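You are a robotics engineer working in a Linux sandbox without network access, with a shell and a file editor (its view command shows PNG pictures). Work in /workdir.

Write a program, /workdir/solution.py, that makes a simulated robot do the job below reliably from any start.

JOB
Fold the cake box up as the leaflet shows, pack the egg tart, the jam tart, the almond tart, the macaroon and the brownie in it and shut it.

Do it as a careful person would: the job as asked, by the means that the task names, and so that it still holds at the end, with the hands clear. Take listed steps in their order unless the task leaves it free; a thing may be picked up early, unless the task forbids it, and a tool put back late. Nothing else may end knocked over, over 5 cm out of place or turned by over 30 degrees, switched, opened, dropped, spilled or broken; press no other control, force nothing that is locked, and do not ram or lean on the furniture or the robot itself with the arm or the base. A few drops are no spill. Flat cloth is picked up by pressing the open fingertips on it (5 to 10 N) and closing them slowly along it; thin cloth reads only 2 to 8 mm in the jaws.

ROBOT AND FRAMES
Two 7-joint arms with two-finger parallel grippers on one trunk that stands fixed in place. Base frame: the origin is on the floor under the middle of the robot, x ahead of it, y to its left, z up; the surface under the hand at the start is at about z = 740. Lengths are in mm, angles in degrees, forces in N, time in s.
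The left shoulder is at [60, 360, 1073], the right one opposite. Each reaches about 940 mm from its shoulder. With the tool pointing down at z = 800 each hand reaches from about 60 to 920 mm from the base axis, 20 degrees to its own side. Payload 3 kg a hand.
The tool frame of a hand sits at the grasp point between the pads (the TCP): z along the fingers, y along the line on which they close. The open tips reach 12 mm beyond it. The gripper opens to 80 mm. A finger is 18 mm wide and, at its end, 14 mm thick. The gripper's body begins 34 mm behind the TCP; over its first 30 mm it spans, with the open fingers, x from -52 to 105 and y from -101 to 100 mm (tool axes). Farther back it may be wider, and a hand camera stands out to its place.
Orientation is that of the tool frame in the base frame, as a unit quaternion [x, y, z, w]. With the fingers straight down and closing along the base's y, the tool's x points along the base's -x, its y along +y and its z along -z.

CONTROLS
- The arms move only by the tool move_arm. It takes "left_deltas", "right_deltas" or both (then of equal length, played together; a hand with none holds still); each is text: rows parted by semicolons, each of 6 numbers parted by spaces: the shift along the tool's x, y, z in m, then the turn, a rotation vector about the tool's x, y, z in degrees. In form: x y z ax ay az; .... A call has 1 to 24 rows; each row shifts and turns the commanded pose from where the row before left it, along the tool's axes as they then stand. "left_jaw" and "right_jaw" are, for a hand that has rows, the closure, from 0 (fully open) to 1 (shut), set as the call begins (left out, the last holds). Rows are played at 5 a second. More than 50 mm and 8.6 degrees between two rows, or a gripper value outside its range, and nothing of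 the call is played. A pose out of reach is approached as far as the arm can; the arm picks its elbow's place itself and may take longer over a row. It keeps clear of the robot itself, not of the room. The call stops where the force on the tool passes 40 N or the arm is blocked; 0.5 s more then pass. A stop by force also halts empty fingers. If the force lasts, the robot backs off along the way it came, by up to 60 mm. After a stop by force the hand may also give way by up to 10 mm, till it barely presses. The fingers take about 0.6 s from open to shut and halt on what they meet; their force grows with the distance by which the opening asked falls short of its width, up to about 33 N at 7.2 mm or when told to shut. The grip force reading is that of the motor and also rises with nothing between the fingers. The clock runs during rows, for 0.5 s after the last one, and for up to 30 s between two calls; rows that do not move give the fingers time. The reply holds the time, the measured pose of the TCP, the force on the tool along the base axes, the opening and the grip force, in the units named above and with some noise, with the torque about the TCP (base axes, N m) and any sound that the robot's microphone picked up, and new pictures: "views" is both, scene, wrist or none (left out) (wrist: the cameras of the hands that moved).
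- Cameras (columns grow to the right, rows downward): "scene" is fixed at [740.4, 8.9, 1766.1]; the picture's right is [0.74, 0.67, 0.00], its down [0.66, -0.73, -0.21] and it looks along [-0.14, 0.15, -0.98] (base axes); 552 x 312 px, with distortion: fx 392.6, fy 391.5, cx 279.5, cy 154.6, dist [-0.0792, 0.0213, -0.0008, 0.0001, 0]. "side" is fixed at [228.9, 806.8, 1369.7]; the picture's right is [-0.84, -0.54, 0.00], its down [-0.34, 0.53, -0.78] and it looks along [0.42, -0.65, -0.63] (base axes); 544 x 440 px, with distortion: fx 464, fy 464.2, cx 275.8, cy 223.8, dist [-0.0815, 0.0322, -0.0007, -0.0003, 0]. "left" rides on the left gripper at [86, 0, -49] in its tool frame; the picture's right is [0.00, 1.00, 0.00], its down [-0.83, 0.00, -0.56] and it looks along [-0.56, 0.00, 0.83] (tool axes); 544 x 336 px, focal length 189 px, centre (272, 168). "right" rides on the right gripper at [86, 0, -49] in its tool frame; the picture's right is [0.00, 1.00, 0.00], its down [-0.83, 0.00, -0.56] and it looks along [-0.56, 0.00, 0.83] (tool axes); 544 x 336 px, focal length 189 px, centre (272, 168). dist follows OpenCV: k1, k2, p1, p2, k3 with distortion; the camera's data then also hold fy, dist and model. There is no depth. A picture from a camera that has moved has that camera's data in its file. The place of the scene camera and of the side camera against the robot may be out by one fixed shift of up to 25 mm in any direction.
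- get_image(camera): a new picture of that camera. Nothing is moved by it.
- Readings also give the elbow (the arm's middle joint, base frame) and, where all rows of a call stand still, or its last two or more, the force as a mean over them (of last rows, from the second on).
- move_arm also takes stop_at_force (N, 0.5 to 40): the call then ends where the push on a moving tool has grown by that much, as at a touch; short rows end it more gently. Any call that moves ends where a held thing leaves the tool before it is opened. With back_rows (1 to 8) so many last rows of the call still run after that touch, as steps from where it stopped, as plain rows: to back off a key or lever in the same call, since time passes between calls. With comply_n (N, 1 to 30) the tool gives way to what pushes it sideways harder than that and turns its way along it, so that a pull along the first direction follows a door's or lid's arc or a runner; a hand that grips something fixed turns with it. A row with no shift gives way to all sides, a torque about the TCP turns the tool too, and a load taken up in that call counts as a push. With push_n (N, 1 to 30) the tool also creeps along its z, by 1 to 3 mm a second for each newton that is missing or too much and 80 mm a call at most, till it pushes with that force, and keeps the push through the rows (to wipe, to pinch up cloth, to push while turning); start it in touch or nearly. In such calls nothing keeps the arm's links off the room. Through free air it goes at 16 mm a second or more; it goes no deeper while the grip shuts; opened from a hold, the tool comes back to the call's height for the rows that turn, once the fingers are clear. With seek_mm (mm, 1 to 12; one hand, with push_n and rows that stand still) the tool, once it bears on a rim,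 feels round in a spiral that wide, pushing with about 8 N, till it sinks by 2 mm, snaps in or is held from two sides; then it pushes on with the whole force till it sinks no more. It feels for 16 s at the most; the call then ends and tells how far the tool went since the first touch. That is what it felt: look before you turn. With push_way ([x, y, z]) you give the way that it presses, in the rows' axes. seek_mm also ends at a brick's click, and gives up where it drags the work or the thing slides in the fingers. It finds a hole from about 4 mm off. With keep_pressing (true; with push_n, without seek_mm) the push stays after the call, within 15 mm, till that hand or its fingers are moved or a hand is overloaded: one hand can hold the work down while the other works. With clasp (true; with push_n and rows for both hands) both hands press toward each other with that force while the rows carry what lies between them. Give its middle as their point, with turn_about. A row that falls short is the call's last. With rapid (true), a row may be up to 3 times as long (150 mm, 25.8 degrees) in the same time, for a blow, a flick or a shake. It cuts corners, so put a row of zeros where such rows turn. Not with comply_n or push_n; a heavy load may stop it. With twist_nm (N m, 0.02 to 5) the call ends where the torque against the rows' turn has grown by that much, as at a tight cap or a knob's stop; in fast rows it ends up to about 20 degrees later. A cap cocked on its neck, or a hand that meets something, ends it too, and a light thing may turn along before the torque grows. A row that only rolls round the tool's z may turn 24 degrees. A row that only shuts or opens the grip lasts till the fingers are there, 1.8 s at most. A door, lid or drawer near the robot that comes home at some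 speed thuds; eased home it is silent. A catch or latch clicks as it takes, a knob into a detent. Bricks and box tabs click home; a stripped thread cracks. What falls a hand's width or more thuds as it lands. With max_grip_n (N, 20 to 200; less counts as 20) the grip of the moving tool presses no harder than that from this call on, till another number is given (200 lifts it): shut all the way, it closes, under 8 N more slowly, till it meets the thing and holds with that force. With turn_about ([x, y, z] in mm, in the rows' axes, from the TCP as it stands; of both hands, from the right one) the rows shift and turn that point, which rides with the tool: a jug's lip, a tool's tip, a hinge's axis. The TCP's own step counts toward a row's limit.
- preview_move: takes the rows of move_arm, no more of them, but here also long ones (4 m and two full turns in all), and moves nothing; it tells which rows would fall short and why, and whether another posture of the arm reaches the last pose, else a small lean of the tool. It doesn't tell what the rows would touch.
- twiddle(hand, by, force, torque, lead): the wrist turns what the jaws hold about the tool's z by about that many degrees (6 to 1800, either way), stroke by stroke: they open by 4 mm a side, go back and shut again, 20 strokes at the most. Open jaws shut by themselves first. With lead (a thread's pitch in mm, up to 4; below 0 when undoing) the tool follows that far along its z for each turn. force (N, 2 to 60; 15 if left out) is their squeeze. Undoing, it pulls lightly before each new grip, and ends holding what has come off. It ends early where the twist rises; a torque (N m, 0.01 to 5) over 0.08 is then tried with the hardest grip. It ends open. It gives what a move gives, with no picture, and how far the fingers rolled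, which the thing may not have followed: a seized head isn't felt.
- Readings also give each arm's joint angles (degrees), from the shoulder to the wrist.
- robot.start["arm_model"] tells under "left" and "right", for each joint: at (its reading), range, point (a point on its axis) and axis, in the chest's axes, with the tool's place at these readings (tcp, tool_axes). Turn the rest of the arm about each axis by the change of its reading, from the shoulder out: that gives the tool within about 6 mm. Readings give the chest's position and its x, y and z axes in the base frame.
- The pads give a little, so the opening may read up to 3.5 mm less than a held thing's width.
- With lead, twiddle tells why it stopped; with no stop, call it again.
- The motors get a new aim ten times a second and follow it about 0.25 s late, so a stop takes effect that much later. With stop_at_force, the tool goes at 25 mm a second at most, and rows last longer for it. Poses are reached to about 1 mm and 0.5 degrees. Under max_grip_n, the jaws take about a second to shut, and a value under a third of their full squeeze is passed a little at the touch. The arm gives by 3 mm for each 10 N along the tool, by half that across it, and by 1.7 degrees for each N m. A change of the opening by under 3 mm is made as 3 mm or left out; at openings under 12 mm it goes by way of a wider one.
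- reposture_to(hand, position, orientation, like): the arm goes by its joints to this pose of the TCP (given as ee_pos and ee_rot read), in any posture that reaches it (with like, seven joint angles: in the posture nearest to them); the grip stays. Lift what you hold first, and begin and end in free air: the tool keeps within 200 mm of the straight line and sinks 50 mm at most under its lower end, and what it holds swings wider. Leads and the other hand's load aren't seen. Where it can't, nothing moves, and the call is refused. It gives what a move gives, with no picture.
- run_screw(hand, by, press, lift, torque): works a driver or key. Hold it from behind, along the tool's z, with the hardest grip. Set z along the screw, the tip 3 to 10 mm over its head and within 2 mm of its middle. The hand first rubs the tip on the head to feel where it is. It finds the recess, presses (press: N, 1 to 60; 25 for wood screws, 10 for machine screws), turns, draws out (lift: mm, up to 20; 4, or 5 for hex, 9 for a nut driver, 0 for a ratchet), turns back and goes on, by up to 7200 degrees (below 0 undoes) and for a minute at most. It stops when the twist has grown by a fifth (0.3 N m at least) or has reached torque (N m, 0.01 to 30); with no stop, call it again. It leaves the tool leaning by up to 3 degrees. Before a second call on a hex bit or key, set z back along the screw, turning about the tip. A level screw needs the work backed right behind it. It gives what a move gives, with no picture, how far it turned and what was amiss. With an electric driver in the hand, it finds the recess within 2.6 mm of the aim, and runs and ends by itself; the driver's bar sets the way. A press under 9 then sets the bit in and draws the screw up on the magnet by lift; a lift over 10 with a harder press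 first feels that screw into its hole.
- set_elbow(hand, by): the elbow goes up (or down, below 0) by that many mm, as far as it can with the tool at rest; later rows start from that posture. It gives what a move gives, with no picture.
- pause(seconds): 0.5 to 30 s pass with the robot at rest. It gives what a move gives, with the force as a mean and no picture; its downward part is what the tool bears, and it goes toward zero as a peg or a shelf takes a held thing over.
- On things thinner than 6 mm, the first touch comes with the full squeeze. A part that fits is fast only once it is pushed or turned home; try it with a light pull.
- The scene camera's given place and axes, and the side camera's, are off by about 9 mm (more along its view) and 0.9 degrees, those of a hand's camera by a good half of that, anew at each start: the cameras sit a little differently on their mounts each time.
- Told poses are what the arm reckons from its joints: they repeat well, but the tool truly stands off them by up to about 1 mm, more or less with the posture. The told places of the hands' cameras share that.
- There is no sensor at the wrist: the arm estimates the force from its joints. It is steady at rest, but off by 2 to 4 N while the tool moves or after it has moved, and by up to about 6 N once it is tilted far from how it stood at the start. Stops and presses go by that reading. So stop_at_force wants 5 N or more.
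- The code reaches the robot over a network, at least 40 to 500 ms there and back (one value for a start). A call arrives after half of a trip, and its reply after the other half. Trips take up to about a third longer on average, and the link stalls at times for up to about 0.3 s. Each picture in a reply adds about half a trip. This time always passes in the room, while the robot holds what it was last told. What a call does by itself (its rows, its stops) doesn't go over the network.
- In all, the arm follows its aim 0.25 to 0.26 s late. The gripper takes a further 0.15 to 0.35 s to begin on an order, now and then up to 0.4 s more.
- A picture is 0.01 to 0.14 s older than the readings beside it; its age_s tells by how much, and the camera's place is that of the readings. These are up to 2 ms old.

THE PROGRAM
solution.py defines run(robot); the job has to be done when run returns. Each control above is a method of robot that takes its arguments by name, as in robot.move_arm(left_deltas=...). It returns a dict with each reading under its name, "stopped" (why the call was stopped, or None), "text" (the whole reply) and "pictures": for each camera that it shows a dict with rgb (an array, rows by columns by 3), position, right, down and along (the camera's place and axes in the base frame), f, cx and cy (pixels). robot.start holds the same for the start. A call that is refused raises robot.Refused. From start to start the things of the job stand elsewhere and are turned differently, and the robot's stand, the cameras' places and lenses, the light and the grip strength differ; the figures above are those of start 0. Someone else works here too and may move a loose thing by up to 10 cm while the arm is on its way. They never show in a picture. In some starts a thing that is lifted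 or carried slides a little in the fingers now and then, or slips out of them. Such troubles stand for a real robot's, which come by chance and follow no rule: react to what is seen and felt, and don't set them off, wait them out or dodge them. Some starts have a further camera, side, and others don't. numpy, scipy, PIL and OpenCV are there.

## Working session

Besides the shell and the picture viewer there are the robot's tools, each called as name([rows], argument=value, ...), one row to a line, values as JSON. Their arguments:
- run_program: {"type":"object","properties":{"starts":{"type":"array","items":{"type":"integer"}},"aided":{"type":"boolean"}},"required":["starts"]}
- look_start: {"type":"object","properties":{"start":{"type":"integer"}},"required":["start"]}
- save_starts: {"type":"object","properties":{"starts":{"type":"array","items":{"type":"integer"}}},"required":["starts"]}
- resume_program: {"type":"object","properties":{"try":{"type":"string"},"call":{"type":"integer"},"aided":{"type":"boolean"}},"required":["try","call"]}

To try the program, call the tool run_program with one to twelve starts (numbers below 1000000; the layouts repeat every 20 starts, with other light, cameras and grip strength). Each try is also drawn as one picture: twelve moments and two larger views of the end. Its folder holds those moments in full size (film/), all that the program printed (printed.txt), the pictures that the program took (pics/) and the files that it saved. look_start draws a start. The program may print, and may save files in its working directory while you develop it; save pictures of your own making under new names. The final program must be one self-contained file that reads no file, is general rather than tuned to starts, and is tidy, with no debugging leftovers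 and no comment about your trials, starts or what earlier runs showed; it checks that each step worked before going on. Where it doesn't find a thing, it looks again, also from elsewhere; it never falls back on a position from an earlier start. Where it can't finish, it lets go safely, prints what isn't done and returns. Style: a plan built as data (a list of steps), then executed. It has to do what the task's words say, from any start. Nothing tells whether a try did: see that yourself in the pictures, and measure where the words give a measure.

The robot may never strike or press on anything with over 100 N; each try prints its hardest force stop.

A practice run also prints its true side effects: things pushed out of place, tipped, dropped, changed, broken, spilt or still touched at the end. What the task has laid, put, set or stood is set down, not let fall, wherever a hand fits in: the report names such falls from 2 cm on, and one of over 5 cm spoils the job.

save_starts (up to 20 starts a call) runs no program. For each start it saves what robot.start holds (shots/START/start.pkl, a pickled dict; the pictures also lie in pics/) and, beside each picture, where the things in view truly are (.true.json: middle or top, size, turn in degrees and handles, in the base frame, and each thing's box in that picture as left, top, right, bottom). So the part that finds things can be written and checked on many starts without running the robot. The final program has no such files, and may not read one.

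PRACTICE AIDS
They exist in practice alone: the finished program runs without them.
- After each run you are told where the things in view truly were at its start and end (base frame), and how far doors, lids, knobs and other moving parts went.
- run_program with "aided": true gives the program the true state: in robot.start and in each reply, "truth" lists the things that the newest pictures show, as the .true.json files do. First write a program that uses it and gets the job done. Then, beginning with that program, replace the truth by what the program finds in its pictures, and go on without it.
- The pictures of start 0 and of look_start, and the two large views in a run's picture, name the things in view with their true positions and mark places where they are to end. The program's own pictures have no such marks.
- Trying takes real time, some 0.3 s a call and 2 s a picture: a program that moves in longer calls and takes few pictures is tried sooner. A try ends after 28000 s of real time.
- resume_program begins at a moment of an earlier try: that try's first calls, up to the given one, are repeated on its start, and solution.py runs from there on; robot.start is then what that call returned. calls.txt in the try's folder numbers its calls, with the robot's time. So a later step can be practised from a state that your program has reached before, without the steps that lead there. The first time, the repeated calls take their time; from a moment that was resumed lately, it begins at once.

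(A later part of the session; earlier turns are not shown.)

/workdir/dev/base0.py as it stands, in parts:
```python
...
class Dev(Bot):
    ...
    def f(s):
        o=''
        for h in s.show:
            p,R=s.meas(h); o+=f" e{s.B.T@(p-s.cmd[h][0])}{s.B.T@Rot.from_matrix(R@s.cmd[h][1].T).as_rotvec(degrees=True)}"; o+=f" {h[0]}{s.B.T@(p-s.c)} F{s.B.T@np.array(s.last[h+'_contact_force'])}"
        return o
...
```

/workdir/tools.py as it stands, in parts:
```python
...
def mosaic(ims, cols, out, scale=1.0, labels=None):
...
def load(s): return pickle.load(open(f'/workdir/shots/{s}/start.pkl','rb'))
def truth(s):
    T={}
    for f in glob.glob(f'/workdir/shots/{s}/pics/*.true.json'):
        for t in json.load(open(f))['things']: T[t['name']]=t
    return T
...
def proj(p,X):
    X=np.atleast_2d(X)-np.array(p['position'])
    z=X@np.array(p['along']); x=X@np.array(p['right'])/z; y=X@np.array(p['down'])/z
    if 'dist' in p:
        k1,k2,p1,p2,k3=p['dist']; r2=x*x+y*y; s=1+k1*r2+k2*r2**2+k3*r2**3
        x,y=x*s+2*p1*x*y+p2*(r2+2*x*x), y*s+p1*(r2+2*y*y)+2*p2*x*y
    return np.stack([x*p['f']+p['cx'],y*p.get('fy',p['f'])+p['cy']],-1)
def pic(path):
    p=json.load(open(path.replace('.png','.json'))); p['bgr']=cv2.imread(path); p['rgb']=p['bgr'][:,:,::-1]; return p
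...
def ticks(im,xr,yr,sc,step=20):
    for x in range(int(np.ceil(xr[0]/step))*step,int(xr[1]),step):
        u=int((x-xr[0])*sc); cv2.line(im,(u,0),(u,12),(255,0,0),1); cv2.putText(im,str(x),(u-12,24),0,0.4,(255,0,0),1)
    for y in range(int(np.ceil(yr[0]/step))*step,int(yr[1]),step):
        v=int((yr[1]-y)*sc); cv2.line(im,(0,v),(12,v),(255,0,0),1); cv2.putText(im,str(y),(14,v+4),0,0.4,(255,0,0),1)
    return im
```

View /workdir/tmp/a.png

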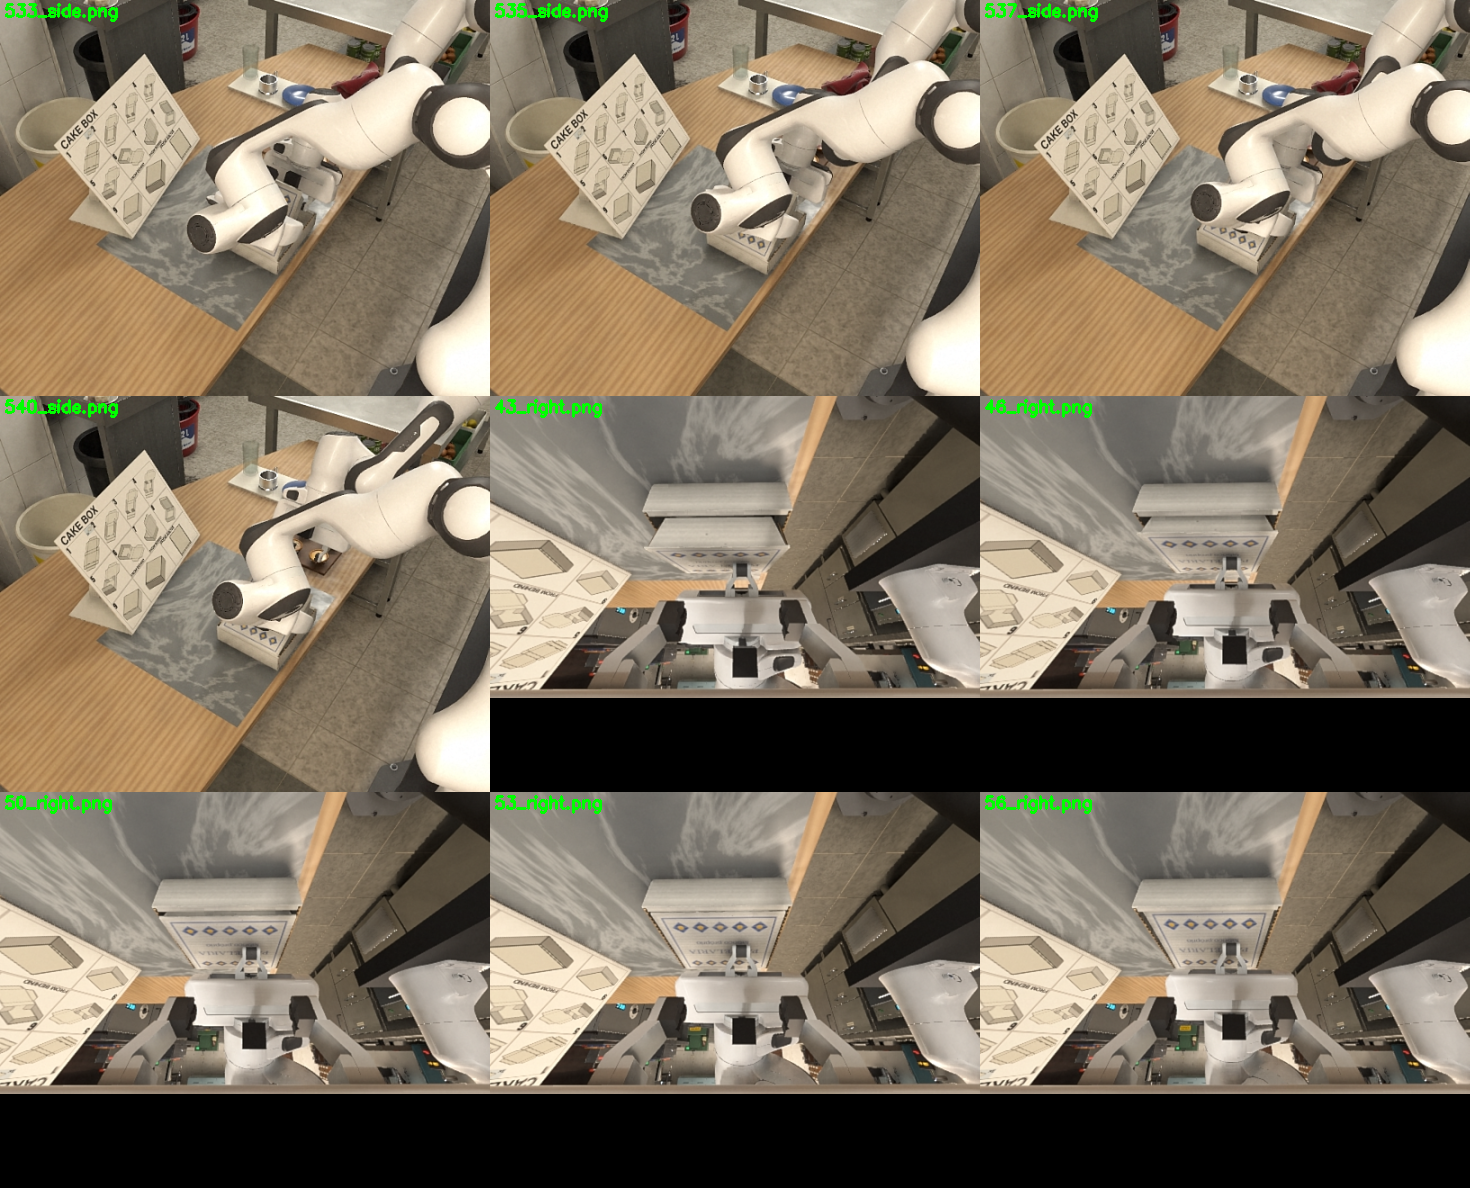

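```bash
cd /workdir
python3 - <<'E'
from tools import *
p=pic('runs/033_start10/pics/318_left.png'); q=pic('runs/035_start10/pics/'+sorted(f for f in __import__('os').listdir('runs/035_start10/pics') if f.endswith('left.png'))[-1])
out=[]
for im in (p,q):
    c=dict(position=[86,0,-49],right=[0,1,0],down=[-.829,0,-.559],along=[-.559,0,.829],f=189,cx=272,cy=168)
    ys=np.arange(-70,70,1/6); zs=np.arange(20,-45,-1/6); Y,Z=np.meshgrid(ys,zs)
    uv=proj(c,np.stack([Y*0+9.5,Y,Z],-1).reshape(-1,3)).reshape(*Y.shape,2).astype(np.float32)
    r=cv2.remap(im['bgr'],uv[...,0],uv[...,1],cv2.INTER_CUBIC); out.append(ticks(r,(-70,70),(-45,20),6,10))
mosaic(out,2,'tmp/a.png')
T=truth(10)
for n in ('egg tart','jam tart','almond tart','macaroon','brownie','brown pastry board'): print(T[n])
for s in range(20):
    T=truth(s); b=T['cake box']; a=np.radians(b['yaw']); R=np.array([[np.cos(a),np.sin(a)],[-np.sin(a),np.cos(a)]])
    print(s,b['centre'][:2],b['yaw'],[(n[:3],*[int(v) for v in T[n]['centre'][:2]],int(T[n]['yaw'])) for n in ('egg tart','jam tart','almond tart','macaroon','brownie','brown pastry board') if n in T])
E
```

```text
{'name': 'egg tart', 'centre': [615.0, -188.0, 761.0], 'size': [55.0, 55.0, 22.0], 'yaw': -90.0, 'tilt': 0, 'foot_top_z': [750.0, 771.0], 'box': [41, 63, 83, 97]}
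{'name': 'jam tart', 'centre': [615.0, -272.0, 761.0], 'size': [55.0, 55.0, 22.0], 'yaw': -86.0, 'tilt': 0, 'foot_top_z': [750.0, 771.0], 'box': [0, 63, 38, 97]}
{'name': 'almond tart', 'centre': [700.0, -188.0, 761.0], 'size': [55.0, 55.0, 22.0], 'yaw': -82.0, 'tilt': 0, 'foot_top_z': [750.0, 771.0], 'box': [71, 113, 106, 140]}
{'name': 'macaroon', 'centre': [700.0, -272.0, 762.0], 'size': [46.0, 45.0, 24.0], 'yaw': -78.0, 'tilt': 0, 'foot_top_z': [750.0, 774.0], 'box': [33, 115, 66, 137]}
{'name': 'brownie', 'centre': [785.0, -230.0, 761.0], 'size': [42.0, 42.0, 22.0], 'yaw': -74.0, 'tilt': 0, 'foot_top_z': [750.0, 772.0], 'box': [75, 149, 109, 172]}
{'name': 'brown pastry board', 'centre': [700.0, -230.0, 745.0], 'size': [160.0, 250.0, 10.0], 'yaw': -90.0, 'tilt': 0, 'foot_top_z': [740.0, 750.0], 'box': [0, 53, 139, 172]}
0 [657.0, 213.0] 13.0 [('egg', 520, -35, -92), ('jam', 517, -119, -88), ('alm', 605, -38, -84), ('mac', 602, -121, -80), ('bro', 688, -82, -76)]
1 [657.0, 222.0] -12.0 [('egg', 571, -26, -96), ('jam', 562, -109, -92), ('alm', 655, -35, -88), ('mac', 647, -118, -84), ('bro', 736, -85, -80), ('bro', 651, -76, -96)]
2 [520.0, 210.0] -7.0 [('egg', 499, -38, -91), ('jam', 497, -122, -87), ('alm', 584, -39, -83), ('mac', 582, -123, -79), ('bro', 668, -82, -75)]
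3 [626.0, 154.0] 6.0 [('egg', 515, -88, -90), ('jam', 515, -172, -86), ('alm', 600, -88, -82), ('mac', 600, -172, -78), ('bro', 685, -130, -74), ('bro', 600, -130, -90)]
4 [695.0, 115.0] 24.0 [('egg', 579, -125, -97), ('jam', 569, -209, -93), ('alm', 663, -135, -89), ('mac', 653, -219, -85), ('bro', 743, -187, -81), ('bro', 658, -177, -97)]
5 [649.0, 260.0] -9.0 [('egg', 565, 12, -90), ('jam', 565, -72, -86), ('alm', 650, 12, -82), ('mac', 650, -72, -78), ('bro', 735, -30, -74), ('bro', 650, -30, -90)]
6 [656.0, 215.0] 21.0 [('egg', 488, -44, -98), ('jam', 477, -127, -94), ('alm', 572, -55, -90), ('mac', 561, -139, -86), ('bro', 651, -109, -82), ('bro', 567, -97, -98)]
7 [730.0, 172.0] -18.0 [('egg', 613, -78, -94), ('jam', 607, -161, -90), ('alm', 698, -84, -86), ('mac', 692, -167, -82), ('bro', 780, -132, -78), ('bro', 695, -125, -94)]
8 [580.0, 60.0] -18.0 [('egg', 500, -185, -91), ('jam', 499, -269, -87), ('alm', 585, -187, -83), ('mac', 584, -271, -79), ('bro', 669, -230, -75), ('bro', 584, -229, -91)]
9 [663.0, 216.0] -3.0 [('egg', 609, -39, -86), ('jam', 615, -122, -82), ('alm', 694, -33, -78), ('mac', 700, -116, -74), ('bro', 782, -68, -70), ('bro', 697, -74, -86)]
10 [660.0, 58.0] 0.0 [('egg', 615, -188, -90), ('jam', 615, -272, -86), ('alm', 700, -188, -82), ('mac', 700, -272, -78), ('bro', 785, -230, -74), ('bro', 700, -230, -90)]
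11 [726.0, 272.0] -3.0 [('egg', 615, 12, -90), ('jam', 615, -72, -86), ('alm', 700, 12, -82), ('mac', 700, -72, -78), ('bro', 785, -30, -74), ('bro', 700, -30, -90)]
12 [612.0, 265.0] 15.0 [('egg', 584, -98, 92), ('jam', 581, -14, 96), ('alm', 500, -102, 100), ('mac', 496, -18, 104), ('bro', 413, -63, 108), ('bro', 498, -60, 92)]
13 [622.0, 159.0] 3.0 [('egg', 467, -76, -93), ('jam', 463, -160, -89), ('alm', 552, -81, -85), ('mac', 548, -165, -81), ('bro', 635, -128, -77)]
14 [598.0, 71.0] 8.0 [('egg', 775, -253, 97), ('jam', 765, -170, 101), ('alm', 690, -263, 105), ('mac', 680, -180, 109), ('bro', 601, -231, 113), ('bro', 685, -221, 97)]
15 [637.0, 223.0] -2.0 [('egg', 548, -30, -91), ('jam', 547, -114, -87), ('alm', 633, -32, -83), ('mac', 632, -116, -79), ('bro', 718, -75, -75)]
16 [696.0, 121.0] -14.0 [('egg', 565, -138, -90), ('jam', 565, -222, -86), ('alm', 650, -138, -82), ('mac', 650, -222, -78), ('bro', 735, -180, -74), ('bro', 650, -180, -90)]
17 [558.0, 112.0] -12.0 [('egg', 507, -133, -93), ('jam', 503, -217, -89), ('alm', 592, -137, -85), ('mac', 588, -221, -81), ('bro', 675, -183, -77), ('bro', 590, -179, -93)]
18 [716.0, 162.0] 7.0 [('egg', 751, -206, 94), ('jam', 745, -123, 98), ('alm', 666, -213, 102), ('mac', 660, -129, 106), ('bro', 578, -178, 110), ('bro', 663, -171, 94)]
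19 [644.0, 59.0] 0.0 [('egg', 523, -188, -89), ('jam', 525, -272, -85), ('alm', 608, -186, -81), ('mac', 610, -270, -77), ('bro', 694, -227, -73)]
```

View /workdir/tmp/a.png

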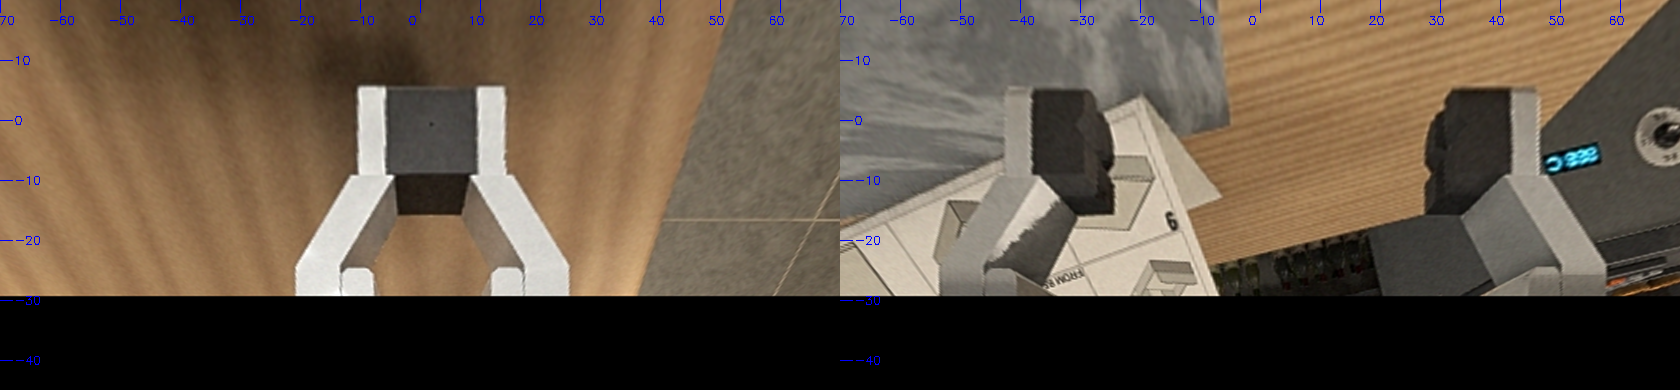

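```bash
cd /workdir; python3 - <<'E'
from tools import *
out=[]
for s in (10,3,8,14,19,4):
    T=truth(s); p=load(s)['pictures']['right']
    c=T['brown pastry board']['centre'] if 'brown pastry board' in T else T['almond tart']['centre']
    out.append(np.ascontiguousarray(p['rgb'][:,:,::-1]))
im=cv2.imread('runs/032_start10/pics/302_side.png')[150:215,270:410]
out=[o[:260] for o in out]
mosaic(out,3,'tmp/a.png'); a=cv2.imread('tmp/a.png'); b=cv2.resize(im,None,fx=6,fy=6,interpolation=cv2.INTER_CUBIC); c=cv2.resize(cv2.imread('runs/032_start10/pics/298_right.png')[100:200,450:544],None,fx=3.9,fy=3.9,interpolation=cv2.INTER_CUBIC)
M=np.zeros((a.shape[0]+390,a.shape[1],3),np.uint8); M[:a.shape[0]]=a; M[a.shape[0]:,:840]=b; M[a.shape[0]:,850:850+c.shape[1]]=c[:390]; cv2.imwrite('tmp/a.png',M)
E
```

```text
(no output)
```

View /workdir/tmp/a.png

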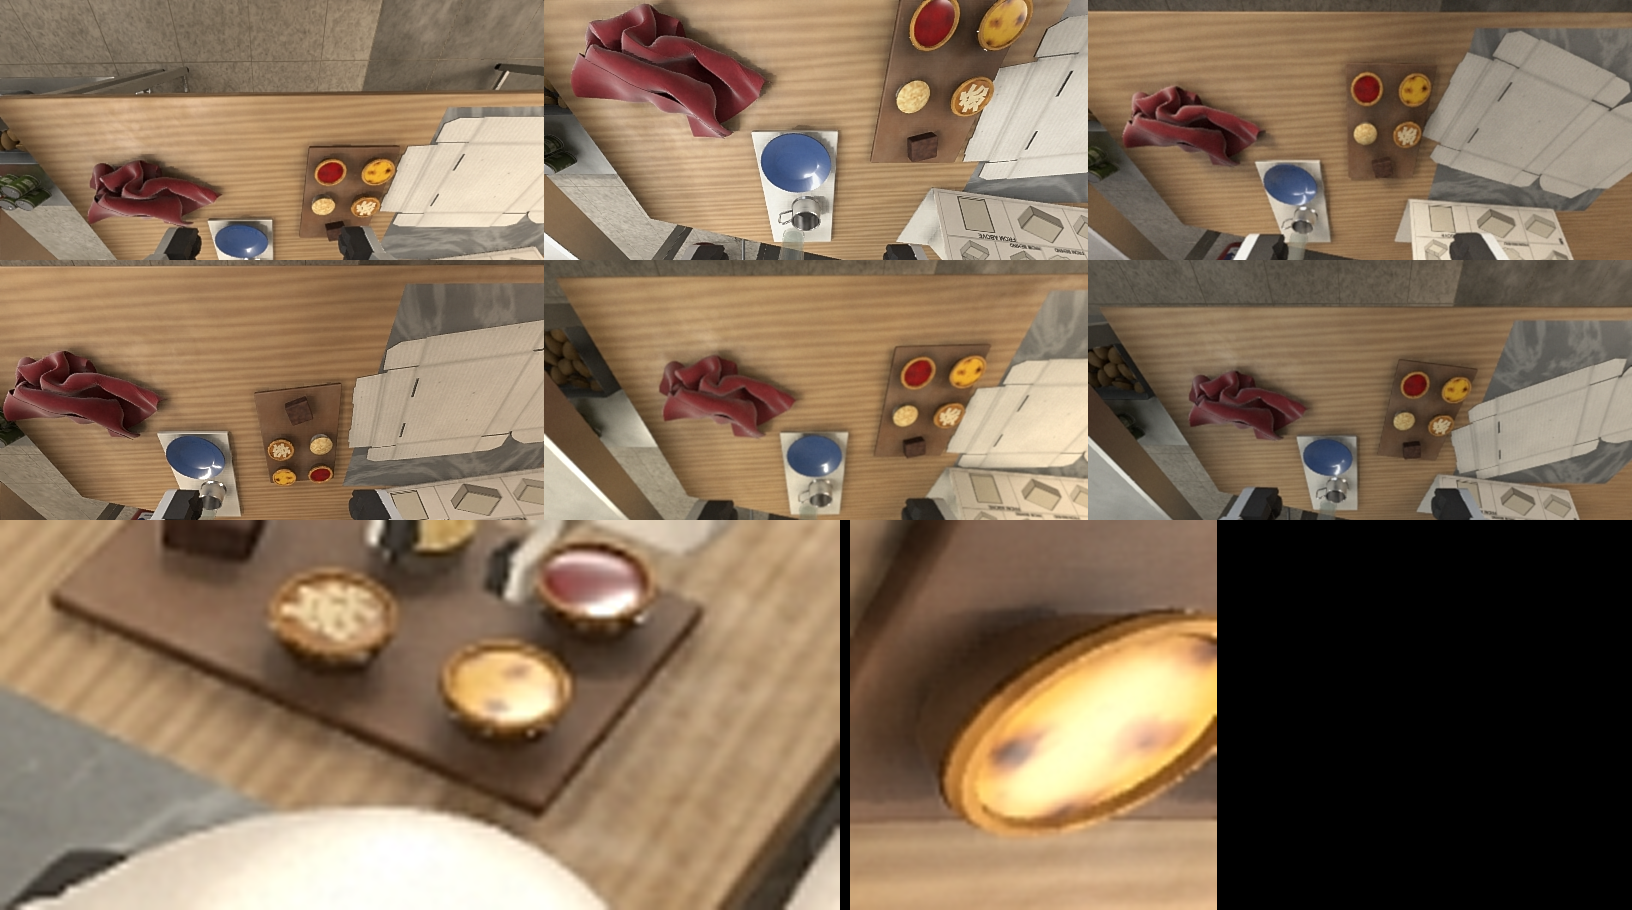

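```bash
cd /workdir; python3 - <<'E'
from tools import *
print({n:{tuple(truth(s)[n]['size']) for s in range(20) if n in truth(s)} for n in ('egg tart','jam tart','almond tart','macaroon','brownie')})
E
cat > tmp/pack.py <<'E'
import numpy as np,sys
from scipy.optimize import minimize
R=dict(t=27.5,m=23,b=21)
def drect(p,c,a,hx,hy):
    d=p-c; u=np.abs([d[0]*np.cos(a)+d[1]*np.sin(a),-d[0]*np.sin(a)+d[1]*np.cos(a)])-(hx,hy)
    return np.hypot(*np.maximum(u,0))+min(max(u),0)
def corners(c,a,hx,hy):
    e=np.array([np.cos(a),np.sin(a)]); f=np.array([-e[1],e[0]]); return [c+i*hx*e+j*hy*f for i in(-1,1) for j in (-1,1)]
def cons(v,order):
    out=[]; P=v.reshape(-1,3)
    for i,k in enumerate(order):
        c,a=P[i,:2],P[i,2]; r=R[k]; e=np.array([np.cos(a),np.sin(a)])
        if k=='b':
            for q in corners(c,a,21,21): out+=[76.5-q[0],76.5+q[0],q[1]+78,86.7-q[1]]
        else: out+=[76.5-c[0]-r,76.5+c[0]-r,c[1]+78-r,86.7-c[1]-r]
        for q in corners(c,a,r+1.5+26,10.5): out+=[85-q[0],85+q[0],q[1]+83.3,88-q[1]]
        for j in range(i):
            d,b,l=P[j,:2],P[j,2],order[j]
            if k=='b': out.append(drect(d,c,a,21,21)-R[l])
            elif l=='b': out.append(drect(c,d,b,21,21)-r)
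            else: out.append(np.hypot(*(c-d))-r-R[l])
            for s in(-1,1):
                f=c+s*(r+8)*e
                if l=='b': out.append(min([drect(q,d,b,21,21) for q in corners(f,a,7.5,9)]+[drect(q,f,a,7.5,9) for q in corners(d,b,21,21)]))
                else: out.append(drect(d,f,a,7.5,9)-R[l])
    return np.array(out)
rng=np.random.default_rng(0)
for order in sys.argv[1:]:
    res=[]
    for it in range(25):
        an=rng.permutation(5)*2*np.pi/5+rng.uniform(0,6); v=np.c_[40*np.cos(an),40*np.sin(an),an+np.pi/2+rng.normal(0,.4,5)].ravel()
        r=minimize(lambda z:-z[-1],np.r_[v,-10],constraints=dict(type='ineq',fun=lambda z:cons(z[:-1],order)-z[-1]),method='SLSQP',options=dict(maxiter=60))
        res.append((cons(r.x[:-1],order).min(),r.x[:-1].reshape(-1,3)))
    res.sort(key=lambda t:-t[0])
    for m,P in res[:2]: print(order,round(m,1),[(round(x),round(y),round(np.degrees(a))%180) for x,y,a in P])
E
time python3 tmp/pack.py tttmb btttm mbttt
```

```text
{'egg tart': {(55.0, 55.0, 22.0)}, 'jam tart': {(55.0, 55.0, 22.0)}, 'almond tart': {(55.0, 55.0, 22.0)}, 'macaroon': {(46.0, 45.0, 24.0)}, 'brownie': {(42.0, 42.0, 22.0)}}
tttmb 6.1 [(-43, -6, 73), (4, -44, 5), (43, 3, 95), (28, 58, 0), (-31, 50, 152)]
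tttmb 5.7 [(-42, 30, 59), (25, -45, 25), (-34, -30, 47), (48, 7, 115), (16, 55, 164)]
btttm 6.0 [(24, 60, 0), (43, 5, 61), (-43, -11, 103), (8, -45, 11), (-32, 44, 145)]
btttm 5.8 [(-24, 60, 0), (37, 33, 129), (30, -28, 40), (-43, 5, 119), (-28, -49, 158)]
mbttt 7.3 [(46, 2, 65), (29, -50, 0), (-42, 26, 61), (-27, -35, 37), (18, 52, 162)]
mbttt 6.3 [(-28, -49, 158), (49, 18, 90), (-43, 6, 63), (28, -37, 145), (-3, 53, 3)]
real	0m47.616s
user	1m34.459s
sys	0m0.048s
```

```bash
cd /workdir; ls dev; wc -l dev/*.py; cat mk
```

```text
base0.py
e1.py
e10.py
e11.py
e12.py
e13.py
e14.py
e15.py
e16.py
e17.py
e18.py
e19.py
e2.py
e20.py
e21.py
e22.py
e23.py
e24.py
e25.py
e3.py
e4.py
e5.py
e6.py
e7.py
e8.py
e9.py
hhook_ok.py
lib.py
   77 dev/base0.py
   21 dev/e1.py
   16 dev/e10.py
   21 dev/e11.py
   23 dev/e12.py
   13 dev/e13.py
    9 dev/e14.py
   20 dev/e15.py
   10 dev/e16.py
   15 dev/e17.py
   15 dev/e18.py
    3 dev/e19.py
   29 dev/e2.py
    4 dev/e20.py
    5 dev/e21.py
    3 dev/e22.py
    7 dev/e23.py
    7 dev/e24.py
   11 dev/e25.py
   25 dev/e3.py
   24 dev/e4.py
   27 dev/e5.py
   27 dev/e6.py
   23 dev/e7.py
   24 dev/e8.py
   20 dev/e9.py
   21 dev/hhook_ok.py
  249 dev/lib.py
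  749 total
#!/bin/bash
cd /workdir; cat dev/base0.py dev/lib.py dev/$1.py > solution.py; python3 mock.py ${2:-590} ${3:-90} 2>&1 | tail -${4:-12}
```

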